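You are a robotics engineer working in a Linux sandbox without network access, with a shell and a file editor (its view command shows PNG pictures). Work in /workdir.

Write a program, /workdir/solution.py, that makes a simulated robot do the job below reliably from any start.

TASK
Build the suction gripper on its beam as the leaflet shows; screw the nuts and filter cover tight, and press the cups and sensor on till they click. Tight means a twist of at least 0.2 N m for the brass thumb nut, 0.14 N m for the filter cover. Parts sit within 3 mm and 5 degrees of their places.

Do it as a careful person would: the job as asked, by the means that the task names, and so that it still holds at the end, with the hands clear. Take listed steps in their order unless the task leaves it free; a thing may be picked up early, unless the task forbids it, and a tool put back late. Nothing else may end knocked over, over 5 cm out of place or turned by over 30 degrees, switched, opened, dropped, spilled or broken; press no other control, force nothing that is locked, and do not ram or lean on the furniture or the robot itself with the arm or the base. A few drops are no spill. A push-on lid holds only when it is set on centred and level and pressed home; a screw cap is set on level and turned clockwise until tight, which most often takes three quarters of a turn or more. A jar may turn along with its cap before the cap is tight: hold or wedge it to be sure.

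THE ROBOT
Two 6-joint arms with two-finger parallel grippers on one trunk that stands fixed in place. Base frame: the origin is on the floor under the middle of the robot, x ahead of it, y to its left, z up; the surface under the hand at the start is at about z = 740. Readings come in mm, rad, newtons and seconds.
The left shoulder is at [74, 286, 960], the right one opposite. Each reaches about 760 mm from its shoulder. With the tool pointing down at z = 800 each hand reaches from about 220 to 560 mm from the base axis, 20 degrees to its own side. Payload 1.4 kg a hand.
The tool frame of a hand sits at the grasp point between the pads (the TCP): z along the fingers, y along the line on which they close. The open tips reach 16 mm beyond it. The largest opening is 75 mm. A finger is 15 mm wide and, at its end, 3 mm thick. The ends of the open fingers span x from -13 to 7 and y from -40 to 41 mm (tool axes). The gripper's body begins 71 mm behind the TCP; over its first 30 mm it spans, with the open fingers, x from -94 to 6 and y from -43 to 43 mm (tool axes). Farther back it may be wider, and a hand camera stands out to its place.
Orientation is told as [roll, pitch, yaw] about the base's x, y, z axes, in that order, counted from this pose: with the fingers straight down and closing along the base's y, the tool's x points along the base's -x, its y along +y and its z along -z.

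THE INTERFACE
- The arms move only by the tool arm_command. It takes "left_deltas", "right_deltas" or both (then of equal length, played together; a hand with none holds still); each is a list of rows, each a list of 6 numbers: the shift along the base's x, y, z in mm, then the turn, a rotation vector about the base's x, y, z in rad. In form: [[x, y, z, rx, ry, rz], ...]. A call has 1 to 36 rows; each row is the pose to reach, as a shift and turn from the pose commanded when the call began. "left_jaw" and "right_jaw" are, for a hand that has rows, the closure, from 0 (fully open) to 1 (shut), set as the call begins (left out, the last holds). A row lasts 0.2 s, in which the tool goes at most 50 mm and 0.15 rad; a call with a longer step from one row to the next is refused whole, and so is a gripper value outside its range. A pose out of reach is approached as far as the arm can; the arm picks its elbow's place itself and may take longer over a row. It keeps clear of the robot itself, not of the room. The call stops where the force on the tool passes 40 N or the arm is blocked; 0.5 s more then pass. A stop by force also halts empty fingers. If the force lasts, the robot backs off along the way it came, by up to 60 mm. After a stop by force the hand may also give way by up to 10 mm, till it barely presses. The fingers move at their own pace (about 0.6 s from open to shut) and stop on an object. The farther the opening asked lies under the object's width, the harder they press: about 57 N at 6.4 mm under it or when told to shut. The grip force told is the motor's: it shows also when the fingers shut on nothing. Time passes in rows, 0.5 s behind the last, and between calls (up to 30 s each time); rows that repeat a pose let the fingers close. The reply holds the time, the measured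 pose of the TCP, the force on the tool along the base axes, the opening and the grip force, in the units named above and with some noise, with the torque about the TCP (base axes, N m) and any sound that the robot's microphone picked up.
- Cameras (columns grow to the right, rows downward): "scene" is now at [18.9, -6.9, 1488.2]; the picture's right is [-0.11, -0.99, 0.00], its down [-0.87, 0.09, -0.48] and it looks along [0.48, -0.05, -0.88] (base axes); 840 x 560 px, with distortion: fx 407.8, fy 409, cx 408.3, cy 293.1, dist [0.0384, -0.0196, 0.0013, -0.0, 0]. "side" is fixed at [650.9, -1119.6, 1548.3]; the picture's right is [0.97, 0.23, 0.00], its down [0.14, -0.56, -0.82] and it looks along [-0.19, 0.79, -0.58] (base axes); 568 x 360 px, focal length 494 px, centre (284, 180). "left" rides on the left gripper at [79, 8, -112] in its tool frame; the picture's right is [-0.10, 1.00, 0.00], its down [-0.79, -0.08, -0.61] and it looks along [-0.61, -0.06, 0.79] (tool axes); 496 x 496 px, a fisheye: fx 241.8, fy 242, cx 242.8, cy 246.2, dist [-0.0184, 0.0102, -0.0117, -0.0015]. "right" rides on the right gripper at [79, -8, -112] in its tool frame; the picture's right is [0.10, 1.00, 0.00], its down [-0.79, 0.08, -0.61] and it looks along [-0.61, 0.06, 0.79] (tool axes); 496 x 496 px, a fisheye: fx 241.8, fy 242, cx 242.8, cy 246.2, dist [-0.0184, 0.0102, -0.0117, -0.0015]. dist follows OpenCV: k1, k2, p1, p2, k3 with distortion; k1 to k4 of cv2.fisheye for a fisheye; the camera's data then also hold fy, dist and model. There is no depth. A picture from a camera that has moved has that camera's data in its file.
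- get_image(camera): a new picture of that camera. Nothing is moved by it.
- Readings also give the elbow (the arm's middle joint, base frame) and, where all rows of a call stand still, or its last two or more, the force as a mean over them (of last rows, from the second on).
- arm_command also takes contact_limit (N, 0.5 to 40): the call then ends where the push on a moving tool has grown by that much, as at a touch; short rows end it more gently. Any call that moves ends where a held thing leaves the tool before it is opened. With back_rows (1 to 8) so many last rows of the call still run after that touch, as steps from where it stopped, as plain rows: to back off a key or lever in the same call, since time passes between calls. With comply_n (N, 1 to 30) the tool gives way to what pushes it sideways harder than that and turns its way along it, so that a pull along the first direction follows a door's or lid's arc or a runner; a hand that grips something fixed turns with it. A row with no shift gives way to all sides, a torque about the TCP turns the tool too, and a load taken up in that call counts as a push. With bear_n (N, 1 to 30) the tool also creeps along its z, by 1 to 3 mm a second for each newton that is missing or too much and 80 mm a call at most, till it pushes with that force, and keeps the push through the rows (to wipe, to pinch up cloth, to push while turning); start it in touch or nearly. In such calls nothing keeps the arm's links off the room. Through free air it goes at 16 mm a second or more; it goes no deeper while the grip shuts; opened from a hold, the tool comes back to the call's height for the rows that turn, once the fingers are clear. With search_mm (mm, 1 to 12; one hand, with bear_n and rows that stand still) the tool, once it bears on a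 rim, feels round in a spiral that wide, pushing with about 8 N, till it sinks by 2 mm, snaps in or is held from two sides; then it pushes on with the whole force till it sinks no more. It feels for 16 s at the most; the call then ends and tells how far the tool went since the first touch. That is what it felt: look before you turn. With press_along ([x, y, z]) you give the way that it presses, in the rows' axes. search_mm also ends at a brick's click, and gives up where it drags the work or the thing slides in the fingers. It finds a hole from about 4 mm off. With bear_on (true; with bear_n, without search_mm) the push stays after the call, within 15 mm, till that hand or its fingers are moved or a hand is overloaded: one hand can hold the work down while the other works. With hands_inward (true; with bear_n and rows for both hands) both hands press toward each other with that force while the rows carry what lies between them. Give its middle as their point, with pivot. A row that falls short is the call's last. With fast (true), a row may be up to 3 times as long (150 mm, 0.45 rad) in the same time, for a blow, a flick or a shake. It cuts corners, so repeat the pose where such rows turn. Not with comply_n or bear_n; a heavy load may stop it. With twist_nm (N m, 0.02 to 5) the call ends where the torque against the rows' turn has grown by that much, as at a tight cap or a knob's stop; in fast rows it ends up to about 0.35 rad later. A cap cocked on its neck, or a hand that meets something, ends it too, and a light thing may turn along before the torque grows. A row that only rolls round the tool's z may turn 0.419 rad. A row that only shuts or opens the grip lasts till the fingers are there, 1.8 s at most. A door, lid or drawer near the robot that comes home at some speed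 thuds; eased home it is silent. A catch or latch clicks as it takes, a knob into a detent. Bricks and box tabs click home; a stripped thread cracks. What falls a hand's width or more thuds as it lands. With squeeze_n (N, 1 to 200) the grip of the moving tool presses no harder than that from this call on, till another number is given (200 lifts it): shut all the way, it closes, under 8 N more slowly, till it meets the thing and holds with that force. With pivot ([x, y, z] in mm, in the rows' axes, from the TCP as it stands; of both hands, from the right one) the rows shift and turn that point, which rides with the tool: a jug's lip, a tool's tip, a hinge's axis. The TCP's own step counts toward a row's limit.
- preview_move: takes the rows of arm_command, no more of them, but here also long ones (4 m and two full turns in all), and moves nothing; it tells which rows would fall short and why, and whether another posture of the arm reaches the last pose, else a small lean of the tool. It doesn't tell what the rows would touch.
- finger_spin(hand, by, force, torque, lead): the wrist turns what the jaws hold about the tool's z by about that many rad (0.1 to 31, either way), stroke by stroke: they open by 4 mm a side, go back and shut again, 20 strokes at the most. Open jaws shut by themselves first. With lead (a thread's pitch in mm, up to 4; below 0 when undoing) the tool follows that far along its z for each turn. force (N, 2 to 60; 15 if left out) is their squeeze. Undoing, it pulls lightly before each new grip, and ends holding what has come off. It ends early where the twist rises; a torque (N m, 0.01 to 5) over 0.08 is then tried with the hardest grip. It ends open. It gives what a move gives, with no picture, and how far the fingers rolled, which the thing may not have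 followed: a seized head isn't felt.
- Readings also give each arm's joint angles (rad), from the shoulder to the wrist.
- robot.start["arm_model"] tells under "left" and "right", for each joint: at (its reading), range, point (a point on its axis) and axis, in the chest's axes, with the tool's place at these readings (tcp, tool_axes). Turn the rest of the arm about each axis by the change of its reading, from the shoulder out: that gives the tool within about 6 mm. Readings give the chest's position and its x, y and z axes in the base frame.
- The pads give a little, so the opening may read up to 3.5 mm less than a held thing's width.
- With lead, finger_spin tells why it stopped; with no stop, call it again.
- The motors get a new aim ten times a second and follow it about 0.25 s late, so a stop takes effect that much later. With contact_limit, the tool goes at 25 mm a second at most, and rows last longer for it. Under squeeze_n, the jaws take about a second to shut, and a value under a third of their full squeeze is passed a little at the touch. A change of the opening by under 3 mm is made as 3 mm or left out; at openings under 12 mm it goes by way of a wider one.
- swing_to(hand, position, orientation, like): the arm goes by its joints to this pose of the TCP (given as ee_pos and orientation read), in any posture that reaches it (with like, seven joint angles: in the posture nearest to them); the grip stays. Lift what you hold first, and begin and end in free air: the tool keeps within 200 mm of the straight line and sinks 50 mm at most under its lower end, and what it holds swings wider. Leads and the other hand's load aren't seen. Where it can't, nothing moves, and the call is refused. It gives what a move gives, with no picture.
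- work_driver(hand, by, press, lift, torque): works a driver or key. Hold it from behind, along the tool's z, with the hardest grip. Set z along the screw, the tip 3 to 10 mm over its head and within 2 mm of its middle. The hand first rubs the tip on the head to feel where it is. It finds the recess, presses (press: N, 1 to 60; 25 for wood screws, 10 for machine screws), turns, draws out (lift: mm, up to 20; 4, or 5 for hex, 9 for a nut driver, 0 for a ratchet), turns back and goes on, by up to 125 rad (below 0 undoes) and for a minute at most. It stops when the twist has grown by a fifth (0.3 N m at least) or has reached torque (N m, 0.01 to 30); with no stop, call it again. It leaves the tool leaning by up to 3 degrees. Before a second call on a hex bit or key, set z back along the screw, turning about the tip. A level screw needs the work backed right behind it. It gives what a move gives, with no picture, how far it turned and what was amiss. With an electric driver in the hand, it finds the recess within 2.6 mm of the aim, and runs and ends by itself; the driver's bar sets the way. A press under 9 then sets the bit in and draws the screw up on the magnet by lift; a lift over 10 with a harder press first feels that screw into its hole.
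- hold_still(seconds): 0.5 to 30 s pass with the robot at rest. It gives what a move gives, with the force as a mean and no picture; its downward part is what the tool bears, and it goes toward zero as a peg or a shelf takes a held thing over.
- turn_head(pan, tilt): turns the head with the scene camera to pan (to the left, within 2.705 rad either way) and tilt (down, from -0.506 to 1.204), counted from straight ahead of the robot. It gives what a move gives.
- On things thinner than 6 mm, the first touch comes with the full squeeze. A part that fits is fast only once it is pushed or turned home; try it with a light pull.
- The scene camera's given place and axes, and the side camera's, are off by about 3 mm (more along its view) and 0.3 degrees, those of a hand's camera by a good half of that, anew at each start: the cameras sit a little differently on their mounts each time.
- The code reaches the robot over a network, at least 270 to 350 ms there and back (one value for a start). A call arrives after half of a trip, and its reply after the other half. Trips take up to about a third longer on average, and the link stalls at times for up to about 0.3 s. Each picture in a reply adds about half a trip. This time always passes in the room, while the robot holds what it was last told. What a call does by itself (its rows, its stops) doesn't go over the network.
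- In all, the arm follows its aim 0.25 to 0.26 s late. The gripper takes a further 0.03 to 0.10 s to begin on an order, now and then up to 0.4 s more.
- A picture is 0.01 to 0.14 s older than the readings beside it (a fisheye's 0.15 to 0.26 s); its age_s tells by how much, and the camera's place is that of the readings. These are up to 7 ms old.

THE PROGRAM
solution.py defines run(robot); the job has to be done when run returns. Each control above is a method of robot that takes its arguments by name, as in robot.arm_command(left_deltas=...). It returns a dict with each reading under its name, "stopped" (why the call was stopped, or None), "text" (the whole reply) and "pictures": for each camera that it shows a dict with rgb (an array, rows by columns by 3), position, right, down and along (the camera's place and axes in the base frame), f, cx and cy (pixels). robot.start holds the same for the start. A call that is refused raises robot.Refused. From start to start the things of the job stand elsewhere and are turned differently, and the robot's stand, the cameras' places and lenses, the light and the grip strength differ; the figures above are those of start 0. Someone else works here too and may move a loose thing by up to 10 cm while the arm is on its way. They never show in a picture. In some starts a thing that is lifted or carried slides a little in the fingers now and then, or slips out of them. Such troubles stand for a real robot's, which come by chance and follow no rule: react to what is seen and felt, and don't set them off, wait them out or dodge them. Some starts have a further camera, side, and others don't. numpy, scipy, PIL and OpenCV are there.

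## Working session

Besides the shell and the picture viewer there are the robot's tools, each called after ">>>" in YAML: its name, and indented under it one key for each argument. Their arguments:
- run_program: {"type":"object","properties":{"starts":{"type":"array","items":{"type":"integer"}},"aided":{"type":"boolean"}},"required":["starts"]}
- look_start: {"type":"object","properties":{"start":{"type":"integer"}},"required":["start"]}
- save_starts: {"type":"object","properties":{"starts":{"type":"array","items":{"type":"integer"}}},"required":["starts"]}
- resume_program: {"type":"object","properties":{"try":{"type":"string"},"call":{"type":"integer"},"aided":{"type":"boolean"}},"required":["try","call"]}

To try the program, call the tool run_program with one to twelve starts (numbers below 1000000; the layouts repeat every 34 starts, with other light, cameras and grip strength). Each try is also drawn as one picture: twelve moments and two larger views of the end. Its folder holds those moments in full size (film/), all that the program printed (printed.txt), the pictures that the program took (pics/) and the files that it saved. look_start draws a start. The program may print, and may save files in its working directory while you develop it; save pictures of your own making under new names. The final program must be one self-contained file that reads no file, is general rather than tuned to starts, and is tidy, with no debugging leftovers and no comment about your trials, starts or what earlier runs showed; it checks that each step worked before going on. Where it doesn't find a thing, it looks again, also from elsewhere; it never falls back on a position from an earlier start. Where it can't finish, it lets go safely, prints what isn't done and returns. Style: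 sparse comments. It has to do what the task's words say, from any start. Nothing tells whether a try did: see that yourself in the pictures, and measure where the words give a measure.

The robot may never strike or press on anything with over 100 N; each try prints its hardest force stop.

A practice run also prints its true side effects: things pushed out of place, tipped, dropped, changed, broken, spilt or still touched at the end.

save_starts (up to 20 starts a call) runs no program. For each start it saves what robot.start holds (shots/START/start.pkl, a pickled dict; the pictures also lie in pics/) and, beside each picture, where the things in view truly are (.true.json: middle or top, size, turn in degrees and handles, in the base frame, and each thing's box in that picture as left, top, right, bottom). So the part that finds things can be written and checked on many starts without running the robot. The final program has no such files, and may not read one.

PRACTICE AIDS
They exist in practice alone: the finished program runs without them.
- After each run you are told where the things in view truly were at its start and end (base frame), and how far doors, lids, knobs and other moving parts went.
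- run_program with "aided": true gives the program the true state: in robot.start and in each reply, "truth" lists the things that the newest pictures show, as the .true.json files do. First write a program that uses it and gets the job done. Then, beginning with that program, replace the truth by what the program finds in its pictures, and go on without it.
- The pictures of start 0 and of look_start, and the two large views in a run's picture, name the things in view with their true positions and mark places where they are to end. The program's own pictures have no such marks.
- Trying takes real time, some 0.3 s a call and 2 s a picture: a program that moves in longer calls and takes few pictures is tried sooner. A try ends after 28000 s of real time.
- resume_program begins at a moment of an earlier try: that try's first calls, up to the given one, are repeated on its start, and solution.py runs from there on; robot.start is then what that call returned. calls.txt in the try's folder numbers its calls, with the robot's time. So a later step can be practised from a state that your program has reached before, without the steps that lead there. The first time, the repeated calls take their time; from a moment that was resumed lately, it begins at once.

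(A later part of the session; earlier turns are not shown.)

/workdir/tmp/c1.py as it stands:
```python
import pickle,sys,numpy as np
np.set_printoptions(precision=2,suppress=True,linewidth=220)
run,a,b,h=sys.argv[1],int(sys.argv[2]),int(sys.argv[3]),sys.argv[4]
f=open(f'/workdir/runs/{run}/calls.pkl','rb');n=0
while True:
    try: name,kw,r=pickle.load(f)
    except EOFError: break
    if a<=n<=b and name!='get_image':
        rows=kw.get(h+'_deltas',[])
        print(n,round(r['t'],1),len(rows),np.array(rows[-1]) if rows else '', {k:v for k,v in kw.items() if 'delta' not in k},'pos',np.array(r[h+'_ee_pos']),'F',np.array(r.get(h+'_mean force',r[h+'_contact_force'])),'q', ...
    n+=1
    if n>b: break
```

```bash
cd /workdir && cat src/00_geom.py | sed -n 1,190p; cat tmp/e1.py; cat dev/x/full.py; cat dev/hook.py
```

```text
"""Assembles the suction gripper: cross arms, thumb nuts, cups, filter, cover and sensor.

Lengths are in mm, angles in rad, poses are 4x4 matrices in the base frame.
"""
import os

os.environ.setdefault("OMP_NUM_THREADS", "1")
os.environ.setdefault("OPENBLAS_NUM_THREADS", "1")

import copy
import functools
import itertools
from collections import Counter, namedtuple

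import cv2
import numpy as np
from scipy.ndimage import gaussian_filter, maximum_filter1d
from scipy.optimize import linear_sum_assignment
from scipy.spatial.transform import Rotation

TABLE, TABLE_SEEN = 740.0, 741.0    # where things rest, and where the surface is seen
PLATFORM = 168, 865                 # front edge and top of the platform that carries the arms
UP = np.array([0.0, 0.0, 1.0])
norm = np.linalg.norm
rad = np.radians


class Trouble(Exception):
    """A step did not work and may be tried again."""


class Moved(Trouble):
    """A thing is not where it was thought to be."""


# ---------------------------------------------------------------- geometry

def unit(v):
    v = np.asarray(v, float)
    return v / (norm(v, axis=-1, keepdims=True) + 1e-12)


def wrap(angle, period=2 * np.pi):
    return (angle + period / 2) % period - period / 2


def rx(a):
    c, s = np.cos(a), np.sin(a)
    return np.array([[1, 0, 0], [0, c, -s], [0, s, c]])


def ry(a):
    c, s = np.cos(a), np.sin(a)
    return np.array([[c, 0, s], [0, 1, 0], [-s, 0, c]])


def rz(a):
    c, s = np.cos(a), np.sin(a)
    return np.array([[c, -s, 0], [s, c, 0], [0, 0, 1]])


def expm(w):
    return cv2.Rodrigues(np.asarray(w, float))[0]


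def logm(R):
    return Rotation.from_matrix(R).as_rotvec()


def pose(R=None, p=(0, 0, 0)):
    T = np.eye(4)
    T[:3, 3] = p
    if R is not None:
        T[:3, :3] = R
    return T


def inv(T):
    return pose(T[:3, :3].T, -T[:3, :3].T @ T[:3, 3])


def apply(T, X):
    return np.asarray(X, float) @ T[:3, :3].T + T[:3, 3]


def shifted(T, d):
    T = T.copy()
    T[..., :3, 3] += d
    return T


def raised(T, dz):
    return shifted(T, UP * dz)


def twist(x, centre):
    """Shift by x[:3] and turn by x[3:] about the centre."""
    R = expm(x[3:6])
    return pose(R, centre + x[:3] - R @ centre)


def turned(T, angle, centre):
    return twist(np.r_[0, 0, 0, 0, 0, angle], centre) @ T


def gap(A, B):
    """The shift and turn that take pose A to pose B."""
    return np.r_[B[:3, 3] - A[:3, 3], logm(B[:3, :3] @ A[:3, :3].T)]


def yaw_of(T):
    return np.arctan2(-T[0, 1], T[1, 1])


def tilt_of(T):
    return np.arccos(np.clip(T[2, 2], -1, 1))


# ---------------------------------------------------------------- kinematics

SIDE = {"left": -1.0, "right": 1.0}
DOWN = np.diag([-1.0, 1.0, -1.0])
UPPER, FORE, BEND = 264.0, np.hypot(245, 60), np.arctan2(60, 245)
WRIST = np.array([-44, 0, -166.3])  # tool axes
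Q_MIN = np.array([-2.583, -1.536, BEND + 0.06, -1.536, 0.035, -2.059])
Q_MAX = np.array([3.019, 2.059, 3.054, 1.536, 3.107, 2.059])


def shoulder(hand):
    return np.array([60, -300 * SIDE[hand], 960.0])


def bearing(v):
    return np.arctan2(v[1], v[0])


def tool_pose(p, heading, lean, roll=0.0):
    """Fingers leaning forward from straight down toward the heading; they close level unless rolled."""
    return pose(rz(heading) @ ry(-lean) @ DOWN @ rz(roll), p)


def chain(hand, q):
    """Joint axes, a point on each, and the tool's pose."""
    s = SIDE[hand]
    R1 = rz(s * q[0])
    R2 = R1 @ ry(q[1])
    R3 = R2 @ ry(q[2] - np.pi / 2)
    R4 = R3 @ ry(q[3] - np.pi / 2)
    R5 = R4 @ rx(-s * (q[4] - np.pi / 2))
    R6 = R5 @ rz(-s * q[5])
    points = np.cumsum([shoulder(hand), 20 * R1[:, 0], UPPER * R2[:, 2], R3 @ [245, 0, 60], -74 * R4[:, 2], 0 * UP], 0)
    axes = np.array([s * UP, R1[:, 1], R1[:, 1], R1[:, 1], -s * R4[:, 0], -s * R5[:, 2]])
    return axes, points, pose(R6 @ DOWN, points[5] - R6 @ DOWN @ WRIST)


def forward(hand, q):
    return chain(hand, q)[2]


def inverse(hand, T):
    """Joint angles for tool poses; the elbow is straight where a pose is too far."""
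    s, R = SIDE[hand], T[..., :3, :3] @ DOWN
    x, y, z = np.moveaxis(T[..., :3, 3] + T[..., :3, :3] @ WRIST - shoulder(hand), -1, 0)
    swing = np.arctan2(y, x)
    cos, sin = np.cos(swing)[..., None], np.sin(swing)[..., None]
    ahead, aside = cos * R[..., 0, :] + sin * R[..., 1, :], cos * R[..., 1, :] - sin * R[..., 0, :]
    pitch = np.arctan2(ahead[..., 2], R[..., 2, 2])
    u, v = np.hypot(x, y) - 20 + 74 * np.sin(pitch), z + 74 * np.cos(pitch)
    d = np.hypot(u, v)
    q2 = np.arctan2(u, v) - np.arccos(np.clip((UPPER**2 + d * d - FORE**2) / (2 * UPPER * d), -1, 1))
    q3 = np.pi + BEND - np.arccos(np.clip((UPPER**2 + FORE**2 - d * d) / (2 * UPPER * FORE), -1, 1))
    q5 = np.pi / 2 + s * np.arcsin(np.clip(aside[..., 2], -1, 1))
    return np.stack([s * swing, q2, q3, pitch - q2 - q3 + np.pi, q5, -s * np.arctan2(aside[..., 0], aside[..., 1])], -1)


def jacobian(hand, q, point=None):
    axes, points, T = chain(hand, q)
    return np.vstack([np.cross(axes, (T[:3, 3] if point is None else point) - points).T, axes.T])


def gravity(hand, q):
    """Rough torque of the arm's weight on each joint, N m."""
    axes, p, T = chain(hand, q)
    links = [(1, 1.4, (p[1] + p[2]) / 2), (2, 1.0, (p[2] + p[3]) / 2), (3, 0.45, (p[3] + p[4]) / 2),
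             (5, 0.9, apply(T, [-35, 0, -100]))]
    torque = np.zeros(6)
    for last, mass, centre in links:
        lever = centre - p[:last + 1]
        torque[:last + 1] += 9.81e-3 * mass * (axes[:last + 1, 1] * lever[:, 0] - axes[:last + 1, 0] * lever[:, 1])
    return torque
import re
def sub(path, old, new, n=1):
    s=open(path).read()
    assert s.count(old)>=1, (path, old)
    assert n==0 or s.count(old)==n, (path, old, s.count(old))
    open(path,'w').write(s.replace(old,new))
def between(path, a, b, new):
    s=open(path).read();i=s.index(a);j=s.index(b,i)
    open(path,'w').write(s[:i]+new+s[j:])
A,W,P,J,M,V,G=('/workdir/src/'+f for f in('30_arm.py','40_world.py','50_plan.py','60_job.py','20_models.py','10_vision.py','00_geom.py'))

T0=time.time();_ck=checkpoint
def checkpoint(job,shaken):
    _ck(job,shaken)
    if time.time()-T0>85*60: note('END by time');raise Trouble('time')

# ======== development hook
import pickle,sys,time,traceback
np.set_printoptions(precision=2,suppress=True,linewidth=200)
LOG=open('log.txt','a',buffering=1) if os.path.basename(os.getcwd())[:3].isdigit() else sys.stdout
class Tap:
    def __init__(s,robot,n=0):
        s.r=robot;s.start=robot.start;s.Refused=robot.Refused;s.n=n;s.t=0;s.truth=robot.start.get('truth');s.f=open('calls.pkl','wb')
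        pickle.dump(('start',{},dict(robot.start)),s.f)
    def __getattr__(s,name):
        if name.startswith('__'): raise AttributeError(name)
        def call(**kw):
            r=getattr(s.r,name)(**kw);s.n+=1;s.t=r.get('t',s.t);s.truth=r.get('truth',s.truth)
            pickle.dump((name,kw,dict(r)),s.f);s.f.flush()
            extra=[f'{k}={v}' for k,v in r.items() if v is not None and not k.startswith(('left_','right_','chest','head')) and 'joints allow' not in k and k not in('t','text','pictures','truth','stops so far')]
            if extra and name!='get_image': note('   !',*extra)
            return r
        return call
    def __reduce__(s): return (int,())
TAP=[None]
def note(*a):
    t=TAP[0];print(f'{t.n:4d} {t.t:6.1f}' if t else '',*[np.round(x,2) if isinstance(x,(float,np.ndarray)) else x for x in a],file=LOG)
def overlay(view,bodies,others=(),k=2):
    im=cv2.resize((255*np.clip(view.image[:,:,::-1]/255.,0,1)**.9).astype(np.uint8),None,fx=k,fy=k,interpolation=cv2.INTER_CUBIC)
    for b in bodies:
        P,G,g,w=view.outline([b],[o for o in list(bodies)+list(others) if o is not b])
        if not len(P): continue
        uv,n=view.lens.across(inv(view.C),P,G);d,q=match(view.image,uv,n,g,2.5)
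        for u,a,c in zip(uv,d,q): cv2.circle(im,tuple(np.round(k*(u+.5)-.5).astype(int)),1 if k>2 else 0,(0,255,0) if c>0 and abs(a)<.7 else (0,255,255) if c>0 else (0,0,255),-1)
    return im[::-1,::-1].copy() if view.lens.fisheye else im
def snap(tag,view,bodies=(),others=()):
    os.makedirs('v',exist_ok=True);im=view.image;view.image=np.clip(im,0,400).astype(np.float16)
    pickle.dump((view,[b.T for b in bodies],[b.shape for b in bodies],[Body(b.shape,b.T) for b in others]),open(f'v/{TAP[0].n:04d}_{tag.replace(" ","_")}.pkl','wb'));view.image=im
def deg(x): return np.r_[x[:3],np.degrees(x[3:])]
def guarded(robot):
    import traceback
    try: run(robot)
    except Exception as e:
        traceback.print_exc(file=LOG);print('EXC',repr(e)[:200])
NAMES={'blue cross arm':'cross arm','white filter element':'filter','brass thumb nut':'nut','red suction cup':'cup'}
RESUME=None
def tap(robot):
    TAP[0]=Tap(robot);return TAP[0]
def restored(job):
    if not RESUME: return job
    j,n=pickle.load(open('/workdir/runs/'+RESUME,'rb'));j.robot=job.robot;job.robot.n=n;j.begin=lambda:None
    for a in j.arms: a.robot=job.robot
    for p in j.world.loose+j.world.seats: p.shape=SHAPES[p.kind]
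    upgrade_job(j)
    return j
def checkpoint(job,shaken):
    if shaken: return
    job.__dict__.pop('begin',None);os.makedirs('ck',exist_ok=True)
    pickle.dump((job,TAP[0].n),open(f'ck/{TAP[0].n}.pkl','wb'));note('checkpoint','cpu',round(time.process_time()))
def true_of(b):
    T=[t for t in TAP[0].truth or [] if norm(np.array(t['centre'][:2])-b.centre[:2])<15 and NAMES.get(t['name'])==b.kind]
    return [(t['centre'],t['tilt'],t['yaw'],t['foot_top_z']) for t in T]
def describe(m):
    return ('RAKE %s %s '%(m.raked.kind,m.raked.centre[:2].round()) if m.raked else '')+f"{m.cost:5.1f} {m.part.kind:9s} at {m.part.centre[:2].round()} tilt {np.degrees(tilt_of(m.part.T)):.0f} {m.hold.arm.name} h{m.hold.handle.point,m.hold.handle.axis,m.hold.handle.lift}{' PINCH %.0f'%np.degrees(m.hold.handle.roll) if m.hold.handle.reach!=GRIP else ''} o{m.hold.opening:.0f} pick({np.degrees(wrap(m.heading)):.0f},{np.degrees(m.lean):.0f}) -> {'SEAT '+str(m.seat.p[:2].round()) if m.seat else m.spot.round()} ({np.degrees(wrap(m.end_heading)):.0f},{np.degrees(m.end_lean):.0f})"
def upgrade_job(j):
    j.__dict__.setdefault('attempt',None);j.world.__dict__.setdefault('blobs',[]);j.world.__dict__.setdefault('vacated',[])
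    for a in j.arms: a.__dict__.setdefault('failures',[])
    for p in j.world.loose+j.world.seats: p.__dict__.setdefault('inspected',False);p.__dict__.setdefault('score',1.0)
def my_start():
    b=os.path.basename(os.getcwd());return int(b.split('start')[1].split('_')[0]) if 'start' in b else int(os.environ.get('START',0))
```

```bash
cd /workdir && sed -n 1,135p src/10_vision.py; ls runs | awk -F_ '{print $1}' | uniq -c | tail -12
```

```text
# ---------------------------------------------------------------- solids

COLOUR = dict(table=(180, 172, 140), alu=(160, 165, 170), jig=(75, 85, 92), steel=(150, 152, 152),
              black=(35, 35, 37), brass=(150, 120, 50), blue=(45, 90, 155), red=(160, 50, 42),
              yellow=(190, 155, 45), cover=(72, 76, 82), white=(185, 190, 186), plate=(135, 143, 148),
              lens=(70, 32, 28), bore=(85, 68, 25), paper=(200, 196, 178), mouth=(62, 18, 16))
EVEN = dict(red=0.68, mouth=0.68, white=0.8, yellow=0.75)


def corners(x, y, z):
    return np.array(list(itertools.product(x, y, z)), float)


class Box:
    def __init__(self, paint, x, y, z):
        self.paint = paint
        self.lo, self.hi = np.sort(np.array([x, y, z], float), 1).T
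        self.centre = (self.lo + self.hi) / 2
        self.radius, self.hull = norm(self.hi - self.centre), corners(x, y, z)
        points, tangents = [], []
        for a in range(3):
            b, c = (a + 1) % 3, (a + 2) % 3
            n = max(round((self.hi[a] - self.lo[a]) / 2.5), 1)
            for u, v in itertools.product((self.lo[b], self.hi[b]), (self.lo[c], self.hi[c])):
                X = np.zeros((n, 3))
                X[:, a], X[:, b], X[:, c] = self.lo[a] + (np.arange(n) + 0.5) / n * (self.hi[a] - self.lo[a]), u, v
                points.append(X)
                tangents.append(np.tile(np.eye(3)[a], (n, 1)))
        self.outline = np.vstack(points), np.vstack(tangents)

    def edges(self, eye):
        return self.outline

    def hit(self, eye, D):
        D = np.where(abs(D) < 1e-9, 1e-9, D)
        a, b = (self.lo - eye) / D, (self.hi - eye) / D
        near = np.minimum(a, b)
        t, face = near.max(1), near.argmax(1)
        ok = (t < np.maximum(a, b).min(1)) & (t > 0)
        return np.where(ok, t, np.inf), -np.sign(D) * (face[:, None] == np.arange(3))

    def distance(self, X):
        d = np.maximum(self.lo - X, X - self.hi)
        return norm(np.maximum(d, 0), axis=1) + np.minimum(d.max(1), 0)


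class Cone:
    """A truncated cone or cylinder along z."""

    def __init__(self, paint, xy, z0, z1, r0, r1=None):
        self.paint = paint
        self.base, self.h = np.array([*xy, z0], float), z1 - z0
        self.r0, self.r1 = r0, r0 if r1 is None else r1
        self.slope = (self.r1 - r0) / self.h
        self.centre = self.base + UP * self.h / 2
        self.radius = np.hypot(self.h / 2, max(r0, self.r1))
        a = np.linspace(0, 2 * np.pi, 16, endpoint=False)
        self.hull = np.vstack([np.c_[r * np.cos(a), r * np.sin(a), 0 * a + z] for z, r in ((0, r0), (self.h, self.r1))]) + self.base

    def edges(self, eye):
        points, tangents = [], []
        for z, r in ((0, self.r0), (self.h, self.r1)):
            a = np.linspace(0, 2 * np.pi, int(max(4 * r, 8)), endpoint=False)
            points.append(np.c_[r * np.cos(a), r * np.sin(a), 0 * a + z])
            tangents.append(np.c_[-np.sin(a), np.cos(a), 0 * a])
        o = eye - self.base
        spread = np.arccos(np.clip((self.r0 + self.slope * o[2]) / (np.hypot(o[0], o[1]) + 1e-9), -1, 1))
        n = int(max(self.h / 1.3, 1))
        z = (np.arange(n) + 0.5) * self.h / n
        r = self.r0 + self.slope * z
        for a in np.arctan2(o[1], o[0]) + np.array([-spread, spread]):
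            points.append(np.c_[r * np.cos(a), r * np.sin(a), z])
            tangents.append(np.tile(unit([self.slope * np.cos(a), self.slope * np.sin(a), 1]), (n, 1)))
        return np.vstack(points) + self.base, np.vstack(tangents)

    def hit(self, eye, D):
        o = eye - self.base
        r = self.r0 + self.slope * o[2]
        a = D[:, 0]**2 + D[:, 1]**2 - (self.slope * D[:, 2])**2
        a = np.where(abs(a) < 1e-9, 1e-9, a)
        b = D[:, 0] * o[0] + D[:, 1] * o[1] - r * self.slope * D[:, 2]
        disc = b * b - a * (o[0]**2 + o[1]**2 - r * r)
        t = (-b - np.sqrt(np.maximum(disc, 0))) / a
        P = o + t[:, None] * D
        t = np.where((disc > 0) & (t > 0) & (P[:, 2] >= 0) & (P[:, 2] <= self.h), t, np.inf)
        N = unit(np.c_[P[:, :2], -self.slope * np.hypot(P[:, 0], P[:, 1])])
        if not 0 <= o[2] <= self.h:
            z, r, sign = (self.h, self.r1, 1) if o[2] > self.h else (0, self.r0, -1)
            s = (z - o[2]) / np.where(abs(D[:, 2]) < 1e-9, 1e-9, D[:, 2])
            cap = (s > 0) & (np.hypot(o[0] + s * D[:, 0], o[1] + s * D[:, 1]) < r)
            t = np.where(cap, s, t)
            N[cap] = sign * UP
        return t, N

    def distance(self, X):
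        X = X - self.base
        side = np.hypot(X[:, 0], X[:, 1]) - self.r0 - self.slope * np.clip(X[:, 2], 0, self.h)
        end = np.maximum(-X[:, 2], X[:, 2] - self.h)
        return np.hypot(np.maximum(side, 0), np.maximum(end, 0)) + np.minimum(np.maximum(side, end), 0)


class Shape:
    def __init__(self, solids):
        self.solids, self.hull = solids, np.vstack([s.hull for s in solids])
        self.centre = (self.hull.min(0) + self.hull.max(0)) / 2
        self.radius = norm(self.hull - self.centre, axis=1).max() + 0.5

    def edges(self, eye):
        points, tangents = zip(*(s.edges(eye) for s in self.solids))
        return np.vstack(points), np.vstack(tangents)

    def distance(self, X):
        return np.min([s.distance(X) for s in self.solids], 0)


class Body:
    """A shape at a pose."""

    def __init__(self, shape, T):
        self.shape, self.T = shape, T

    @property
    def p(self):
        return self.T[:3, 3]

    @property
    def centre(self):
        return apply(self.T, self.shape.centre)

    def edges(self, eye):
        P, G = self.shape.edges(apply(inv(self.T), eye))
        return apply(self.T, P), G @ self.T[:3, :3].T

      8 043
     12 045
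     12 046
      7 047
     12 048
```

```bash
cd /workdir && cat tmp/cg.py; python3 tmp/cg.py "048_*" | tail -40; grep -h "search" runs/048_*/log.txt | awk '$4=="search" || $3=="search"' | awk '{ if ($6>$4+0.07 && $6<0.6 && $6>0.45) print }' | cut -c1-120 | head -40
```

```text
import glob,sys,pickle,numpy as np
for d in sorted(glob.glob(f'/workdir/runs/{sys.argv[1]}')):
    f=open(d+'/calls.pkl','rb');out=[];n=0;last=None
    while True:
        try: name,kw,r=pickle.load(f)
        except Exception: break
        for h in('left','right'):
            j=kw.get(h+'_jaw')
            if j is not None and abs(j-(1-20.5/75))<1e-3:
                out.append(('|' if 'squeeze_n' in kw else '')+f"{h[0]}{r[h+'_opening']:.1f}/{r[h+'_grip_force']:.1f}")
    print(d.split('/')[-1],' '.join(out))
048_start35 |l20.3/1.0 |l20.8/0.6 l20.8/0.5 l21.6/0.0 l20.8/2.4 |r20.5/1.3 |r21.6/0.1 r20.8/0.2 r20.5/2.9 |r20.0/1.0 |l20.3/1.2 |r20.3/1.7 |l20.5/1.0 |l21.6/0.0 l20.8/1.2 l20.8/1.0 l21.6/0.1 |l20.8/0.5 l20.8/0.1 l20.8/0.4 l20.8/0.0 |r20.3/1.3
048_start38 |r20.4/1.5 |l20.4/0.9 |l20.4/1.7 |r20.6/1.4 |r20.4/1.8 |l18.9/3.4 |l18.9/3.3 l18.9/3.4 l20.4/1.3 |r20.8/1.2 r21.6/0.0 r20.8/1.0 r20.2/0.6 |l18.9/3.0 l18.9/2.9 l21.0/1.2 l20.2/0.5 |r18.9/3.1 r18.9/3.2 r18.9/3.2 r18.9/3.5 |r20.4/1.7 |r20.4/1.4
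048_start47 |r20.2/1.3 |r20.4/2.4 |l20.6/1.5 |r20.4/0.3 |l20.2/1.2 |r20.4/2.1 |r20.4/1.9 |l20.2/1.1 |r20.4/1.0 |l20.4/1.5 |l20.4/1.9
048_start52 |r20.7/0.7 |r18.9/3.2 r18.6/3.3 r20.2/0.4 |l20.7/0.9 |l21.6/0.0 l20.7/1.4 |l20.9/0.1 l20.9/0.2 l20.9/0.9 l21.6/0.0 |l20.2/1.4 |r19.1/3.3 r20.2/1.9 r20.2/1.9 |r20.5/0.2 |l20.2/1.3 |r20.7/1.5 |l20.7/1.0 |r20.5/1.3 |r20.5/1.5 |r19.1/3.8 |r19.1/3.5 r20.5/1.4 r20.5/1.5 |l19.1/2.9 |l19.3/3.5 l20.7/1.3 l20.7/1.8 |l19.1/3.2 l20.2/1.3 |r20.7/1.1 |l19.3/3.4 l20.7/1.3 l20.7/1.6 |l19.1/2.9 l20.2/1.4 l20.2/1.0
048_start54 |l20.5/2.0 |l19.1/3.3 l20.3/1.4 |r20.2/1.6 |r20.2/1.0 |l20.3/1.7 |l19.1/3.2 l20.3/1.5 |r20.5/1.2 |r20.5/1.2 |r20.5/0.8 |l20.5/1.8 |r20.5/1.8 |r20.5/1.8 |r19.1/4.1 r19.1/2.8 r20.3/1.6
048_start60 |l20.4/1.1 |r19.2/3.1 r20.4/1.3 |l21.6/0.1 l20.8/1.4 l20.8/0.2 l20.8/0.1 |r18.8/3.5 r19.2/3.1 r20.4/0.9 |l18.8/3.8 l18.8/3.1 l18.8/3.6 l18.8/3.2 |l20.4/1.3 |l20.4/1.2 |l20.4/1.9 |l20.4/1.4 |r20.4/1.4 |r18.8/2.6 r18.8/3.0 r18.8/2.7 r20.4/0.8
048_start61 |r20.5/1.4 |l20.5/1.0 |l20.5/1.3
048_start67 |l20.2/0.7 |l20.5/1.7 |r20.5/0.3 |r18.9/3.4 r20.2/1.3 |l20.5/0.3 |l20.5/1.0 |l20.5/0.5 |r20.5/1.6 |l20.5/0.9 |l20.5/2.1 |r18.9/3.1 r18.9/2.6 r20.2/1.4 |r20.8/0.6 r20.8/0.3 r21.1/0.1 r21.1/0.0 |r20.8/0.4 r21.6/0.1 r20.8/0.6 r21.1/0.8
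048_start70 |r20.5/0.8 |r19.1/3.4 r20.2/0.8 r20.2/1.1
048_start78 |r20.3/0.7 |r20.9/1.2 r20.9/0.8 r21.1/0.5 r21.1/0.1 |r20.9/0.7 r20.9/0.2 r20.9/0.1 r21.1/0.1 |l20.5/1.6 |l20.5/1.5 |r20.2/1.1 |r20.3/2.2 |r18.9/3.7 |r18.9/4.4 r19.3/2.7 r20.5/1.3 |r18.9/3.6 r19.1/2.8 r20.3/1.6 |r20.2/1.4 |r20.3/1.4 |l20.2/0.8 |r20.5/1.3 |r20.5/1.6 |l20.3/0.8
048_start79 |r20.4/1.0 |l20.6/1.8 |l20.4/0.9 |l20.4/1.3 |l21.0/0.1 l20.4/1.8 |r20.6/1.0 |l21.6/0.1 l20.2/0.9 |r19.0/3.3 r18.8/3.3 r18.8/3.1 r18.8/3.4 |r20.6/0.8 |l20.6/0.3 |r20.2/1.0 |r20.4/1.3 |r20.4/1.1
048_start91 |r20.7/3.2 |r20.4/1.1 |r20.4/1.3 |l19.2/2.6 l20.7/1.3 l20.7/1.1 |r20.4/0.7 |r20.7/0.7 |l18.9/3.6 l18.9/2.9 l18.9/2.9 l18.9/3.5 |l20.4/1.6 |l20.4/1.7 |r20.4/0.7 |r20.7/0.3 |l20.4/1.1
1561 3431.2   search 0.44 238 0.56 229 [-0.46  1.56  0.06 -0.   -0.    0.31]
1323 3038.9   search 0.18 734 0.59 794 [ 1.15 -3.91  0.49 -0.17  0.33 -0.31]
 704 1808.1   search 0.36 924 0.59 934 [ 0.15 -2.76  0.67  0.13  0.2   0.09]
 339  762.1   search 0.47 486 0.59 485 [ 0.45 -1.93  0.26  0.15  0.3  -0.12]
1001 2306.2   search 0.4 1202 0.54 1181 [-0.46  1.98  2.24  0.24  0.64  0.37]
1006 2314.9   search 0.44 1217 0.54 1188 [-0.32  1.34  1.89  0.17  0.61  0.3 ]
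1008 2319.6   search 0.37 1210 0.54 1178 [-0.46  2.35  2.26  0.26  0.67  0.38]
1010 2324.1   search 0.41 1204 0.54 1178 [-0.5   1.87  2.19  0.24  0.64  0.34]
 554 1396.7   search 0.07 773 0.54 769 [ 0.99 -0.73  3.96 -0.46  0.09  0.74]
 823 1910.9   search 0.31 887 0.54 911 [-2.61 -2.73 -1.79 -0.21  0.06 -0.24]
  58  142.0   search 0.41 184 0.5 182 [ 1.62  1.28 -0.44  0.14 -0.07  0.39]
 256  540.1   search 0.42 235 0.56 234 [ 0.23 -0.77  0.29 -0.27  0.22  0.21]
```

```bash
cd /workdir && for r in runs/04[3-8]_*; do n=$(grep -c "not in the fingers" $r/log.txt); echo -n "$(basename $r):$n "; done; echo; grep -A12 "not in the fingers" runs/04[58]_*/log.txt | grep -E "not in the fingers|blob" | cut -c1-200 | head -70
```

```text
043_start14:0 043_start25:0 043_start3:0 043_start36:1 043_start44:0 043_start5:0 043_start57:2 043_start9:0 045_start0:0 045_start11:0 045_start15:2 045_start17:0 045_start19:0 045_start22:0 045_start24:0 045_start27:1 045_start3:1 045_start30:0 045_start5:0 045_start6:0 046_start1:1 046_start10:0 046_start12:1 046_start14:0 046_start17:0 046_start22:0 046_start25:0 046_start26:1 046_start27:0 046_start3:0 046_start5:1 046_start9:1 047_start16:1 047_start18:1 047_start2:1 047_start23:0 047_start36:2 047_start50:3 047_start57:0 048_start35:1 048_start38:2 048_start47:1 048_start52:2 048_start54:0 048_start60:0 048_start61:1 048_start67:1 048_start70:0 048_start78:1 048_start79:0 048_start91:0 
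runs/045_start15/log.txt:  76  169.3 TROUBLE Moved('the nut is not in the fingers')
runs/045_start15/log.txt-  84  189.9   blob ['nut', 'sensor'] 0 [398.38  18.76] 0.89 0.81 ('nut', array([398.5,  18.7, 747. ]), 0)
runs/045_start15/log.txt: 255  598.5 TROUBLE Moved('the cup is not in the fingers')
runs/045_start15/log.txt- 263  618.5   blob ['cup'] 0 [ 410.04 -161.07] 0.88 0.96 ('cup', array([ 410.3, -160.3,  751.5]), 0)
runs/045_start27/log.txt:  56  140.3 TROUBLE Moved('the cross arm is not in the fingers')
runs/045_start27/log.txt-  64  160.8   blob ['cross arm'] 0 [317.5  25. ] 0.89 0.57 ('cross arm', array([316.7,  24.6, 763.4]), 0)
runs/045_start3/log.txt: 272  665.7 TROUBLE Moved('the cup is not in the fingers')
runs/045_start3/log.txt- 280  685.7   blob ['cup'] 0 [ 597.07 -237.4 ] 0.87 0.88 ('cup', array([ 592.5, -233.9,  751.5]), 0)
runs/048_start35/log.txt:1277 2840.9 TROUBLE Moved('the cup is not in the fingers') 
runs/048_start35/log.txt-1285 2858.3   blob ['cup'] 0 [355.7  105.94] 0.88 0.82 ('cup', array([360.2, 108.4, 751.5]), 0)
runs/048_start38/log.txt: 735 1878.3 TROUBLE Moved('the cup is not in the fingers') 
runs/048_start38/log.txt- 743 1897.7   blob ['cup'] 0 [ 603.9  -159.25] 0.85 0.0 None
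runs/048_start38/log.txt:1120 2564.1 TROUBLE Moved('the cup is not in the fingers') 
runs/048_start38/log.txt-1128 2583.2   blob ['cup'] 0 [491.73 -58.63] 0.81 0.49 ('cup', array([491.3, -58.3, 750.3]), 79)
runs/048_start47/log.txt: 149  332.3 TROUBLE Moved('the nut is not in the fingers') 
runs/048_start47/log.txt- 157  352.4   blob ['nut', 'sensor'] 0 [510.61 181.41] 0.89 0.67 ('nut', array([511.8, 181.1, 747. ]), 180)
runs/048_start52/log.txt:1125 2514.2 TROUBLE Moved('the cup is not in the fingers') 
runs/048_start52/log.txt:1465 3137.9 TROUBLE Moved('the cup is not in the fingers') 
runs/048_start52/log.txt-1473 3156.7   blob ['cup'] 0 [459.63  98.67] 0.89 0.65 ('cup', array([460.1, 100.4, 750.1]), 84)
runs/048_start61/log.txt: 564 1425.2 TROUBLE Moved('the nut is not in the fingers') 
runs/048_start67/log.txt:1292 2921.8 TROUBLE Moved('the cup is not in the fingers') 
runs/048_start67/log.txt-1300 2942.7   blob ['cup'] 0 [408.48 -78.21] 0.76 0.21 ('cup', array([411.4, -78.1, 750.5]), 80)
runs/048_start78/log.txt: 101  220.1 TROUBLE Moved('the cup is not in the fingers') 
runs/048_start78/log.txt- 109  239.3   blob ['cup'] 0 [ 529.66 -163.72] 0.87 0.8 ('cup', array([ 527.7, -167.9,  751.5]), 0)
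```

```bash
cd /workdir && grep -E "=====|TROUBLE|out of reach" runs/048_start78/log.txt | cut -c1-260 | sed -n 1,75p
```

```text
  37   93.5 =====   0.6 cross arm at [393.  90.] tilt 0 right h((0, 0, 22), 0, 0) o38 pick(86,20) -> SEAT [451. -72.] (-0,20)
  64  147.4 =====   3.1 cup       at [ 379. -139.] tilt 0 right h((0, 0, 13), None, 0) o39 pick(30,20) -> [ 562. -298.] (0,20)
  83  183.5 =====   3.1 cup       at [ 522. -171.] tilt 0 right h((0, 0, 13), None, 0) o39 pick(15,20) -> [ 518. -410.] (-15,20)
 101  220.1 TROUBLE Moved('the cup is not in the fingers') 
 109  239.3 =====   3.1 cup       at [ 528. -168.] tilt 0 right h((0, 0, 13), None, 0) o39 pick(15,20) -> [ 518. -410.] (-15,20)
 133  289.1 =====   0.6 cross arm at [321.  61.] tilt 0 right h((0, 0, 22), 0, 0) o38 pick(98,20) -> SEAT [ 450. -164.] (-0,20)
 160  340.4 =====   0.6 cross arm at [254.  71.] tilt 0 left h((0, 0, 22), 0, 0) o38 pick(-89,20) -> SEAT [453. 113.] (-0,20)
 187  391.2 =====   1.6 cross arm at [273. 259.] tilt 0 left h((0, 0, 22), 0, 0) o38 pick(-88,15) -> SEAT [452.  21.] (-0,15)
 211  436.3 =====   0.1 nut       at [524. 185.] tilt 0 left h((0, 0, 13), None, 0) o42 pick(-15,20) -> SEAT [452.  21.] (-38,20)
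 320  748.9 =====   0.1 nut       at [530. 345.] tilt 0 left h((0, 0, 13), None, 0) o42 pick(7,20) -> SEAT [453. 113.] (-22,20)
 423 1041.0 =====   0.7 nut       at [466. 235.] tilt 0 left h((0, 0, 13), None, 0) o42 pick(-60,25) -> SEAT [451. -72.] (-45,25)
 529 1349.7 =====   4.1 nut       at [204. 106.] tilt 0 right h((0, 0, 13), None, 0) o42 pick(150,45) -> SEAT [ 450. -164.] (22,45)
 532 1359.5 TROUBLE Moved('no room for the fingers at the nut') 
 534 1363.7 =====   5.2 nut       at [196. 112.] tilt 0 right h((0, 0, 13), None, 0) o42 pick(150,50) -> SEAT [ 450. -164.] (22,50)
 537 1369.7    ! right hand out of reach, approached as far as the arm can=row 3 (row 3: the arm would meet the robot's body; short by 16.0 mm and 0.017 rad)
 537 1369.7 TROUBLE Trouble('the right arm fell short') 
 540 1374.6 =====   9.2 nut       at [196. 112.] tilt 0 right h((0, 0, 13), None, 0) o42 pick(150,50) -> SEAT [ 450. -164.] (22,50)
 545 1384.3    ! right hand out of reach, approached as far as the arm can=row 1 (row 1: the arm would meet the robot's body; short by 11.0 mm and 0.017 rad)
 545 1384.3 TROUBLE Trouble('the right arm fell short') 
 548 1389.5 =====  10.6 nut       at [195. 112.] tilt 0 left h((0, 0, 13), None, 0) o42 pick(-38,-30) -> [305. 100.] (-90,-30)
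 551 1403.3    ! left hand out of reach, approached as far as the arm can=row 2 (row 2: the arm would meet the robot's body; short by 9.0 mm and 0.0 rad)
 551 1403.3 TROUBLE Trouble('the left arm fell short') 
 554 1408.5 =====  12.3 nut       at [195. 112.] tilt 0 left h((0, 0, 13), None, 0) o42 pick(15,-35) -> [305. 100.] (-90,-35)
 556 1415.0    ! left hand out of reach, approached as far as the arm can=row 3 (row 3: the arm would meet the robot's body; short by 3.0 mm and 0.0 rad)
 556 1415.0 TROUBLE Trouble('the left arm fell short') 
 559 1420.3 =====  12.8 nut       at [195. 112.] tilt 0 right h((0, 0, 13), None, 0) o42 pick(165,45) -> SEAT [ 450. -164.] (22,45)
 565 1439.0    ! right hand out of reach, approached as far as the arm can=row 2 (row 2: the arm would meet the robot's body; short by 9.0 mm and 0.017 rad)
 565 1439.0 TROUBLE Trouble('the right arm fell short') 
 566 1440.0    ! right hand out of reach, approached as far as the arm can=row 1 (row 1: the arm would meet the robot's body; short by 7.0 mm and 0.017 rad)
 566 1440.0 TROUBLE Trouble('the right arm fell short') 
 568 1443.6 =====  12.9 nut       at [195. 110.] tilt 0 left h((0, 0, 13), None, 4.5) o34 pick(-128,55) -> SEAT [ 450. -164.] (-52,55)
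 569 1446.1    ! right hand out of reach, approached as far as the arm can=row 2 (row 2: the arm would meet the robot's body; short by 4.0 mm and 0.0 rad)
 569 1446.1 TROUBLE Trouble('the right arm fell short') 
 572 1451.5 =====  13.5 nut       at [195. 110.] tilt 0 right h((0, 0, 13), None, 0) o42 pick(-7,-35) -> [292. -12.] (105,-35)
 573 1459.8    ! right hand out of reach, approached as far as the arm can=row 31 (row 31: joint 4 at its end (1 is at the shoulder); short by 7.0 mm and 0.035 rad)
 573 1459.8 TROUBLE Trouble('the right arm fell short') 
 575 1463.9 =====  14.9 nut       at [195. 110.] tilt 0 left h((0, 0, 13), None, 0) o34 pick(-52,-30) -> [305. 100.] (-90,-30)
 579 1479.8    ! left hand out of reach, approached as far as the arm can=row 2 (row 2: the arm would meet the robot's body; short by 7.0 mm and 0.0 rad)
 579 1479.8 TROUBLE Trouble('the left arm fell short') 
 582 1485.2 =====  15.6 nut       at [195. 110.] tilt 0 right h((0, 0, 13), None, 0) o34 pick(135,55) -> SEAT [ 450. -164.] (15,55)
 585 1499.6    ! right hand out of reach, approached as far as the arm can=row 3 (row 3: the arm would meet the robot's body; short by 15.0 mm and 0.017 rad)
 585 1499.6 TROUBLE Trouble('the right arm fell short') 
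 588 1504.2 =====  16.3 nut       at [195. 110.] tilt 0 left h((0, 0, 13), None, 0) o42 pick(22,-35) -> [305. 100.] (-90,-35)
 592 1519.8    ! left hand out of reach, approached as far as the arm can=row 3 (row 3: the arm would meet the robot's body; short by 17.0 mm and 0.0 rad)
 592 1519.8 TROUBLE Trouble('the left arm fell short') 
 595 1524.5 =====  16.9 nut       at [195. 110.] tilt 0 left h((0, 0, 13), None, 4.5) o34 pick(-128,55) -> SEAT [ 450. -164.] (-52,55)
 598 1536.1    ! left hand out of reach, approached as far as the arm can=row 2 (row 2: the arm would meet the robot's body; short by 13.0 mm and 0.017 rad)
 598 1536.1 TROUBLE Trouble('the left arm fell short') 
 601 1540.9 =====  17.2 nut       at [195. 110.] tilt 0 right h((0, 0, 13), None, 0) o42 pick(-30,-35) -> [292. -12.] (105,-35)
 623 1595.1 =====   0.1 nut       at [291. -11.] tilt 0 right h((0, 0, 13), None, 0) o42 pick(52,20) -> SEAT [ 450. -164.] (22,20)
 736 1905.7 =====   0.8 cup       at [542. -32.] tilt 0 left h((0, 0, 13), None, 0) o39 pick(-45,30) -> SEAT [509. 113.] (-22,30)
 796 2014.8 TROUBLE Trouble('the cup did not click') 
 817 2067.2 TROUBLE Trouble('the right hand is held down') 
 844 2128.8 TROUBLE Trouble('the cup did not click') 
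 860 2164.4 TROUBLE Trouble('the left hand is held down') 
 863 2168.8 =====   0.1 cup       at [ 562. -297.] tilt 0 right h((0, 0, 13), None, 0) o39 pick(0,20) -> SEAT [ 506. -165.] (15,20)
 936 2287.8 =====   0.1 cup       at [ 347. -423.] tilt 0 right h((0, 0, 13), None, 0) o39 pick(-22,20) -> SEAT [507. -72.] (30,20)
 978 2358.6 =====   0.6 cup       at [ 531. -243.] tilt 0 right h((0, 0, 13), None, 0) o39 pick(7,25) -> SEAT [508.  20.] (38,25)
1062 2485.6 =====   0.1 cup       at [ 419. -406.] tilt 0 right h((0, 0, 13), None, 0) o39 pick(-15,20) -> SEAT [396.  21.] (45,20)
1098 2544.1 TROUBLE Moved('the cup has slid off its pin') 
1101 2548.6 ===== unload   3.1 cup       at [396.  22.] tilt 1 right h((0, 0, 13), None, 0) o37 pick(44,15) -> [292.  50.] (60,15)
1109 2563.3 =====   0.1 cup       at [ 519. -412.] tilt 0 right h((0, 0, 13), None, 0) o39 pick(-15,20) -> SEAT [ 394. -164.] (22,20)
1167 2656.9 =====   0.1 cup       at [ 367. -234.] tilt 0 right h((0, 0, 13), None, 0) o39 pick(15,20) -> SEAT [396.  21.] (45,20)
1201 2713.4 =====   0.1 cup       at [292.  48.] tilt 0 left h((0, 0, 13), None, 0) o39 pick(-45,20) -> SEAT [395. -71.] (-45,20)
1254 2795.8 =====   8.8 cup       at [ 222. -193.] tilt 0 right h((0, 0, 13), None, 0) o39 pick(0,-25) -> [292. -12.] (90,-25)
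1266 2819.1 TROUBLE Trouble('the hand does not get to the cup') 
1268 2822.8 =====   6.5 cup       at [ 220. -193.] tilt 0 right h((0, 0, 13), None, 5.5) o39 pick(83,0) -> [292.  50.] (60,0)
1272 2832.3    ! right hand out of reach, approached as far as the arm can=row 1 (row 1: the arm would meet the robot's body; short by 4.0 mm and 0.0 rad)
1272 2832.3 TROUBLE Trouble('the right arm fell short') 
1274 2835.9 =====   8.2 cup       at [ 220. -192.] tilt 0 right h((0, 0, 13), None, 5.5) o39 pick(90,25) -> SEAT [396. 114.] (52,25)
1277 2842.4    ! right hand out of reach, approached as far as the arm can=row 3 (row 3: the arm would meet the robot's body; short by 4.0 mm and 0.0 rad)
1277 2842.4 TROUBLE Trouble('the right arm fell short') 
1280 2847.7 =====  10.4 cup       at [ 220. -192.] tilt 0 right h((0, 0, 13), None, 5.5) o39 pick(-82,-5) -> [292.  50.] (60,-5)
1288 2867.0    ! right hand out of reach, approached as far as the arm can=row 3 (row 3: the arm would meet the robot's body; short by 6.0 mm and 0.017 rad)
1288 2867.0 TROUBLE Trouble('the right arm fell short') 
```

```bash
cd /workdir/tmp && cat ck.py && grep -n "does not get to" -B8 ../runs/048_start70/log.txt | cut -c1-220 | sed -n 1,50p; python3 c1.py 048_start70 $(grep -m1 "does not get to" ../runs/048_start70/log.txt | awk '{print $1-6, $1}') left 2>/dev/null | cut -c1-250 | tail -8
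```

```text
import sys,pickle;sys.path.insert(0,'/workdir/dev');import prog;from prog import *
sys.modules['prog']=prog
def load(path):
    j,n=pickle.load(open('/workdir/runs/'+path,'rb'))
    for p in j.world.loose+j.world.seats: p.shape=SHAPES[p.kind]
    upgrade(j)
    return j
def upgrade(j):
    if hasattr(prog,'upgrade_job'): prog.upgrade_job(j)
def showholds(P,p,rel=None):
    for h in P.holds(p,rel or Relief(P.world,p)):
        i,k=lowest_index(h.costs);print('   ',h.arm.name,h.handle.point,h.handle.axis,h.handle.lift,h.opening,round(np.degrees(wrap(h.headings[i]))),round(np.degrees(LEANS[k])),h.costs[i,k].round(1))
435- 603 1417.9 look left 0.7 [-0.2  -0.65  0.4  -0.02  0.   -0.25]
436- 603 1417.9   measure nut 0.63 102 [-0.43  0.5   0.32  2.61  0.5   0.01]
437- 603 1417.9 checkpoint cpu 51
438- 603 1417.9 =====   4.2 nut       at [721. 216.] tilt 0 left h((0, 0, 13), None, 0) o42 pick(-7,50) -> SEAT [596.  14.] (-30,50)
439- 605 1421.7 look left 0.56 [-0.33  0.22  0.09  0.01  0.06 -0.04]
440- 605 1421.7   refit nut 0.58 107 [-0.39 -0.62  0.01  0.   -0.   -0.  ] [720.56 216.14 747.  ]
441- 607 1424.4 look left 0.0 [0. 0. 0. 0. 0. 0.]
442- 607 1424.4   refit nut 0.51 83 [-0.22  5.31  0.73  0.    0.    0.  ] [720.17 215.52 747.01]
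443: 614 1435.6 TROUBLE Trouble('the hand does not get to the nut') 
--
682- 936 2239.2 look right 0.66 [-0.16 -0.24  0.37 -0.03  0.03 -0.12]
683- 936 2239.2   measure nut 0.54 98 [-0.07  0.31  0.02  0.85 -0.15  0.01]
684- 936 2239.2 checkpoint cpu 105
685- 936 2239.2 =====   8.4 nut       at [720. 221.] tilt 0 left h((0, 0, 13), None, 0) o42 pick(0,50) -> SEAT [596. -78.] (-38,50)
686- 939 2249.8 look left 0.0 [0. 0. 0. 0. 0. 0.]
687- 939 2249.8   refit nut 0.61 110 [ 0.36 -1.14  0.92 -0.   -0.   -0.  ] [719.95 220.83 747.74]
688- 941 2252.8 look left 0.0 [0. 0. 0. 0. 0. 0.]
689- 941 2252.8   refit nut 0.58 81 [-3.69 -0.07 -2.24  0.    0.   -0.  ] [720.32 219.69 748.65]
690: 948 2263.7 TROUBLE Trouble('the hand does not get to the nut') 
--
697- 958 2281.6    ! stopped=stopped in row 5 (left hand): the force on the tool passed its limit at 40 N (the readings are from after the stop); the commanded pose is now the measured one stopped in row 5 (left hand)=th
698- 958 2281.6 TROUBLE Trouble('the left hand met something') 
699- 960 2285.2 checkpoint cpu 106
700- 960 2285.2 =====  15.8 nut       at [720. 216.] tilt 0 left h((0, 0, 13), None, 0) o42 pick(0,50) -> SEAT [596. -78.] (-38,50)
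701- 963 2289.6 look left 0.0 [0. 0. 0. 0. 0. 0.]
702- 963 2289.6   refit nut 0.61 103 [ 1.25  2.03  1.33  0.    0.   -0.  ] [719.99 215.73 746.86]
703- 965 2292.3 look left 0.0 [0. 0. 0. 0. 0. 0.]
704- 965 2292.3   refit nut 0.57 80 [-0.28 -0.21 -0.7  -0.    0.   -0.  ] [721.24 217.76 748.19]
705: 972 2303.5 TROUBLE Trouble('the hand does not get to the nut') 
608 1426.9 6 [  0.69   9.74 -13.23  -0.    -0.     0.01] {} pos [727.  230.3 759.2] F [ 1.4 -0.7  0. ] q [0.106, 1.353, 0.719, 0.234, 1.552, -0.105] None
609 1428.3 3 [ 2.27  0.05  6.88  0.01 -0.02 -0.  ] {'fast': True} pos [723.4 229.5 745.1] F [-2.1  0.3 -0.3] q [0.108, 1.391, 0.681, 0.262, 1.552, -0.098] None
610 1429.8 3 [ -4.76  -0.06 -15.83  -0.     0.03   0.  ] {'fast': True} pos [720.5 229.8 746.7] F [-2.1  0.3  1.4] q [0.108, 1.374, 0.703, 0.264, 1.552, -0.094] None
611 1431.2 3 [-1.36 -0.03  4.01 -0.    0.    0.  ] {'fast': True} pos [717.7 230.2 744.7] F [ 4.  -1.1 -0.5] q [0.106, 1.361, 0.733, 0.25, 1.552, -0.094] None
612 1432.8 3 [-4.44  0.74 -4.97  0.    0.01  0.  ] {'fast': True} pos [722.4 230.  747.4] F [ 1.4 -0.5  0.3] q [0.106, 1.363, 0.731, 0.23, 1.552, -0.094] None
613 1434.2 3 [ 4.42 -0.48  3.39 -0.   -0.02 -0.  ] {'fast': True} pos [724.1 229.9 748.8] F [ 1.8 -0.6 -0.1] q [0.106, 1.363, 0.735, 0.216, 1.552, -0.094] None
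614 1435.6 3 [ 2.52 -0.27  1.74 -0.   -0.01 -0.  ] {'fast': True} pos [722.5 229.9 746.8] F [ 2.7 -0.3 -0.9] q [0.106, 1.356, 0.757, 0.201, 1.552, -0.094] None
```

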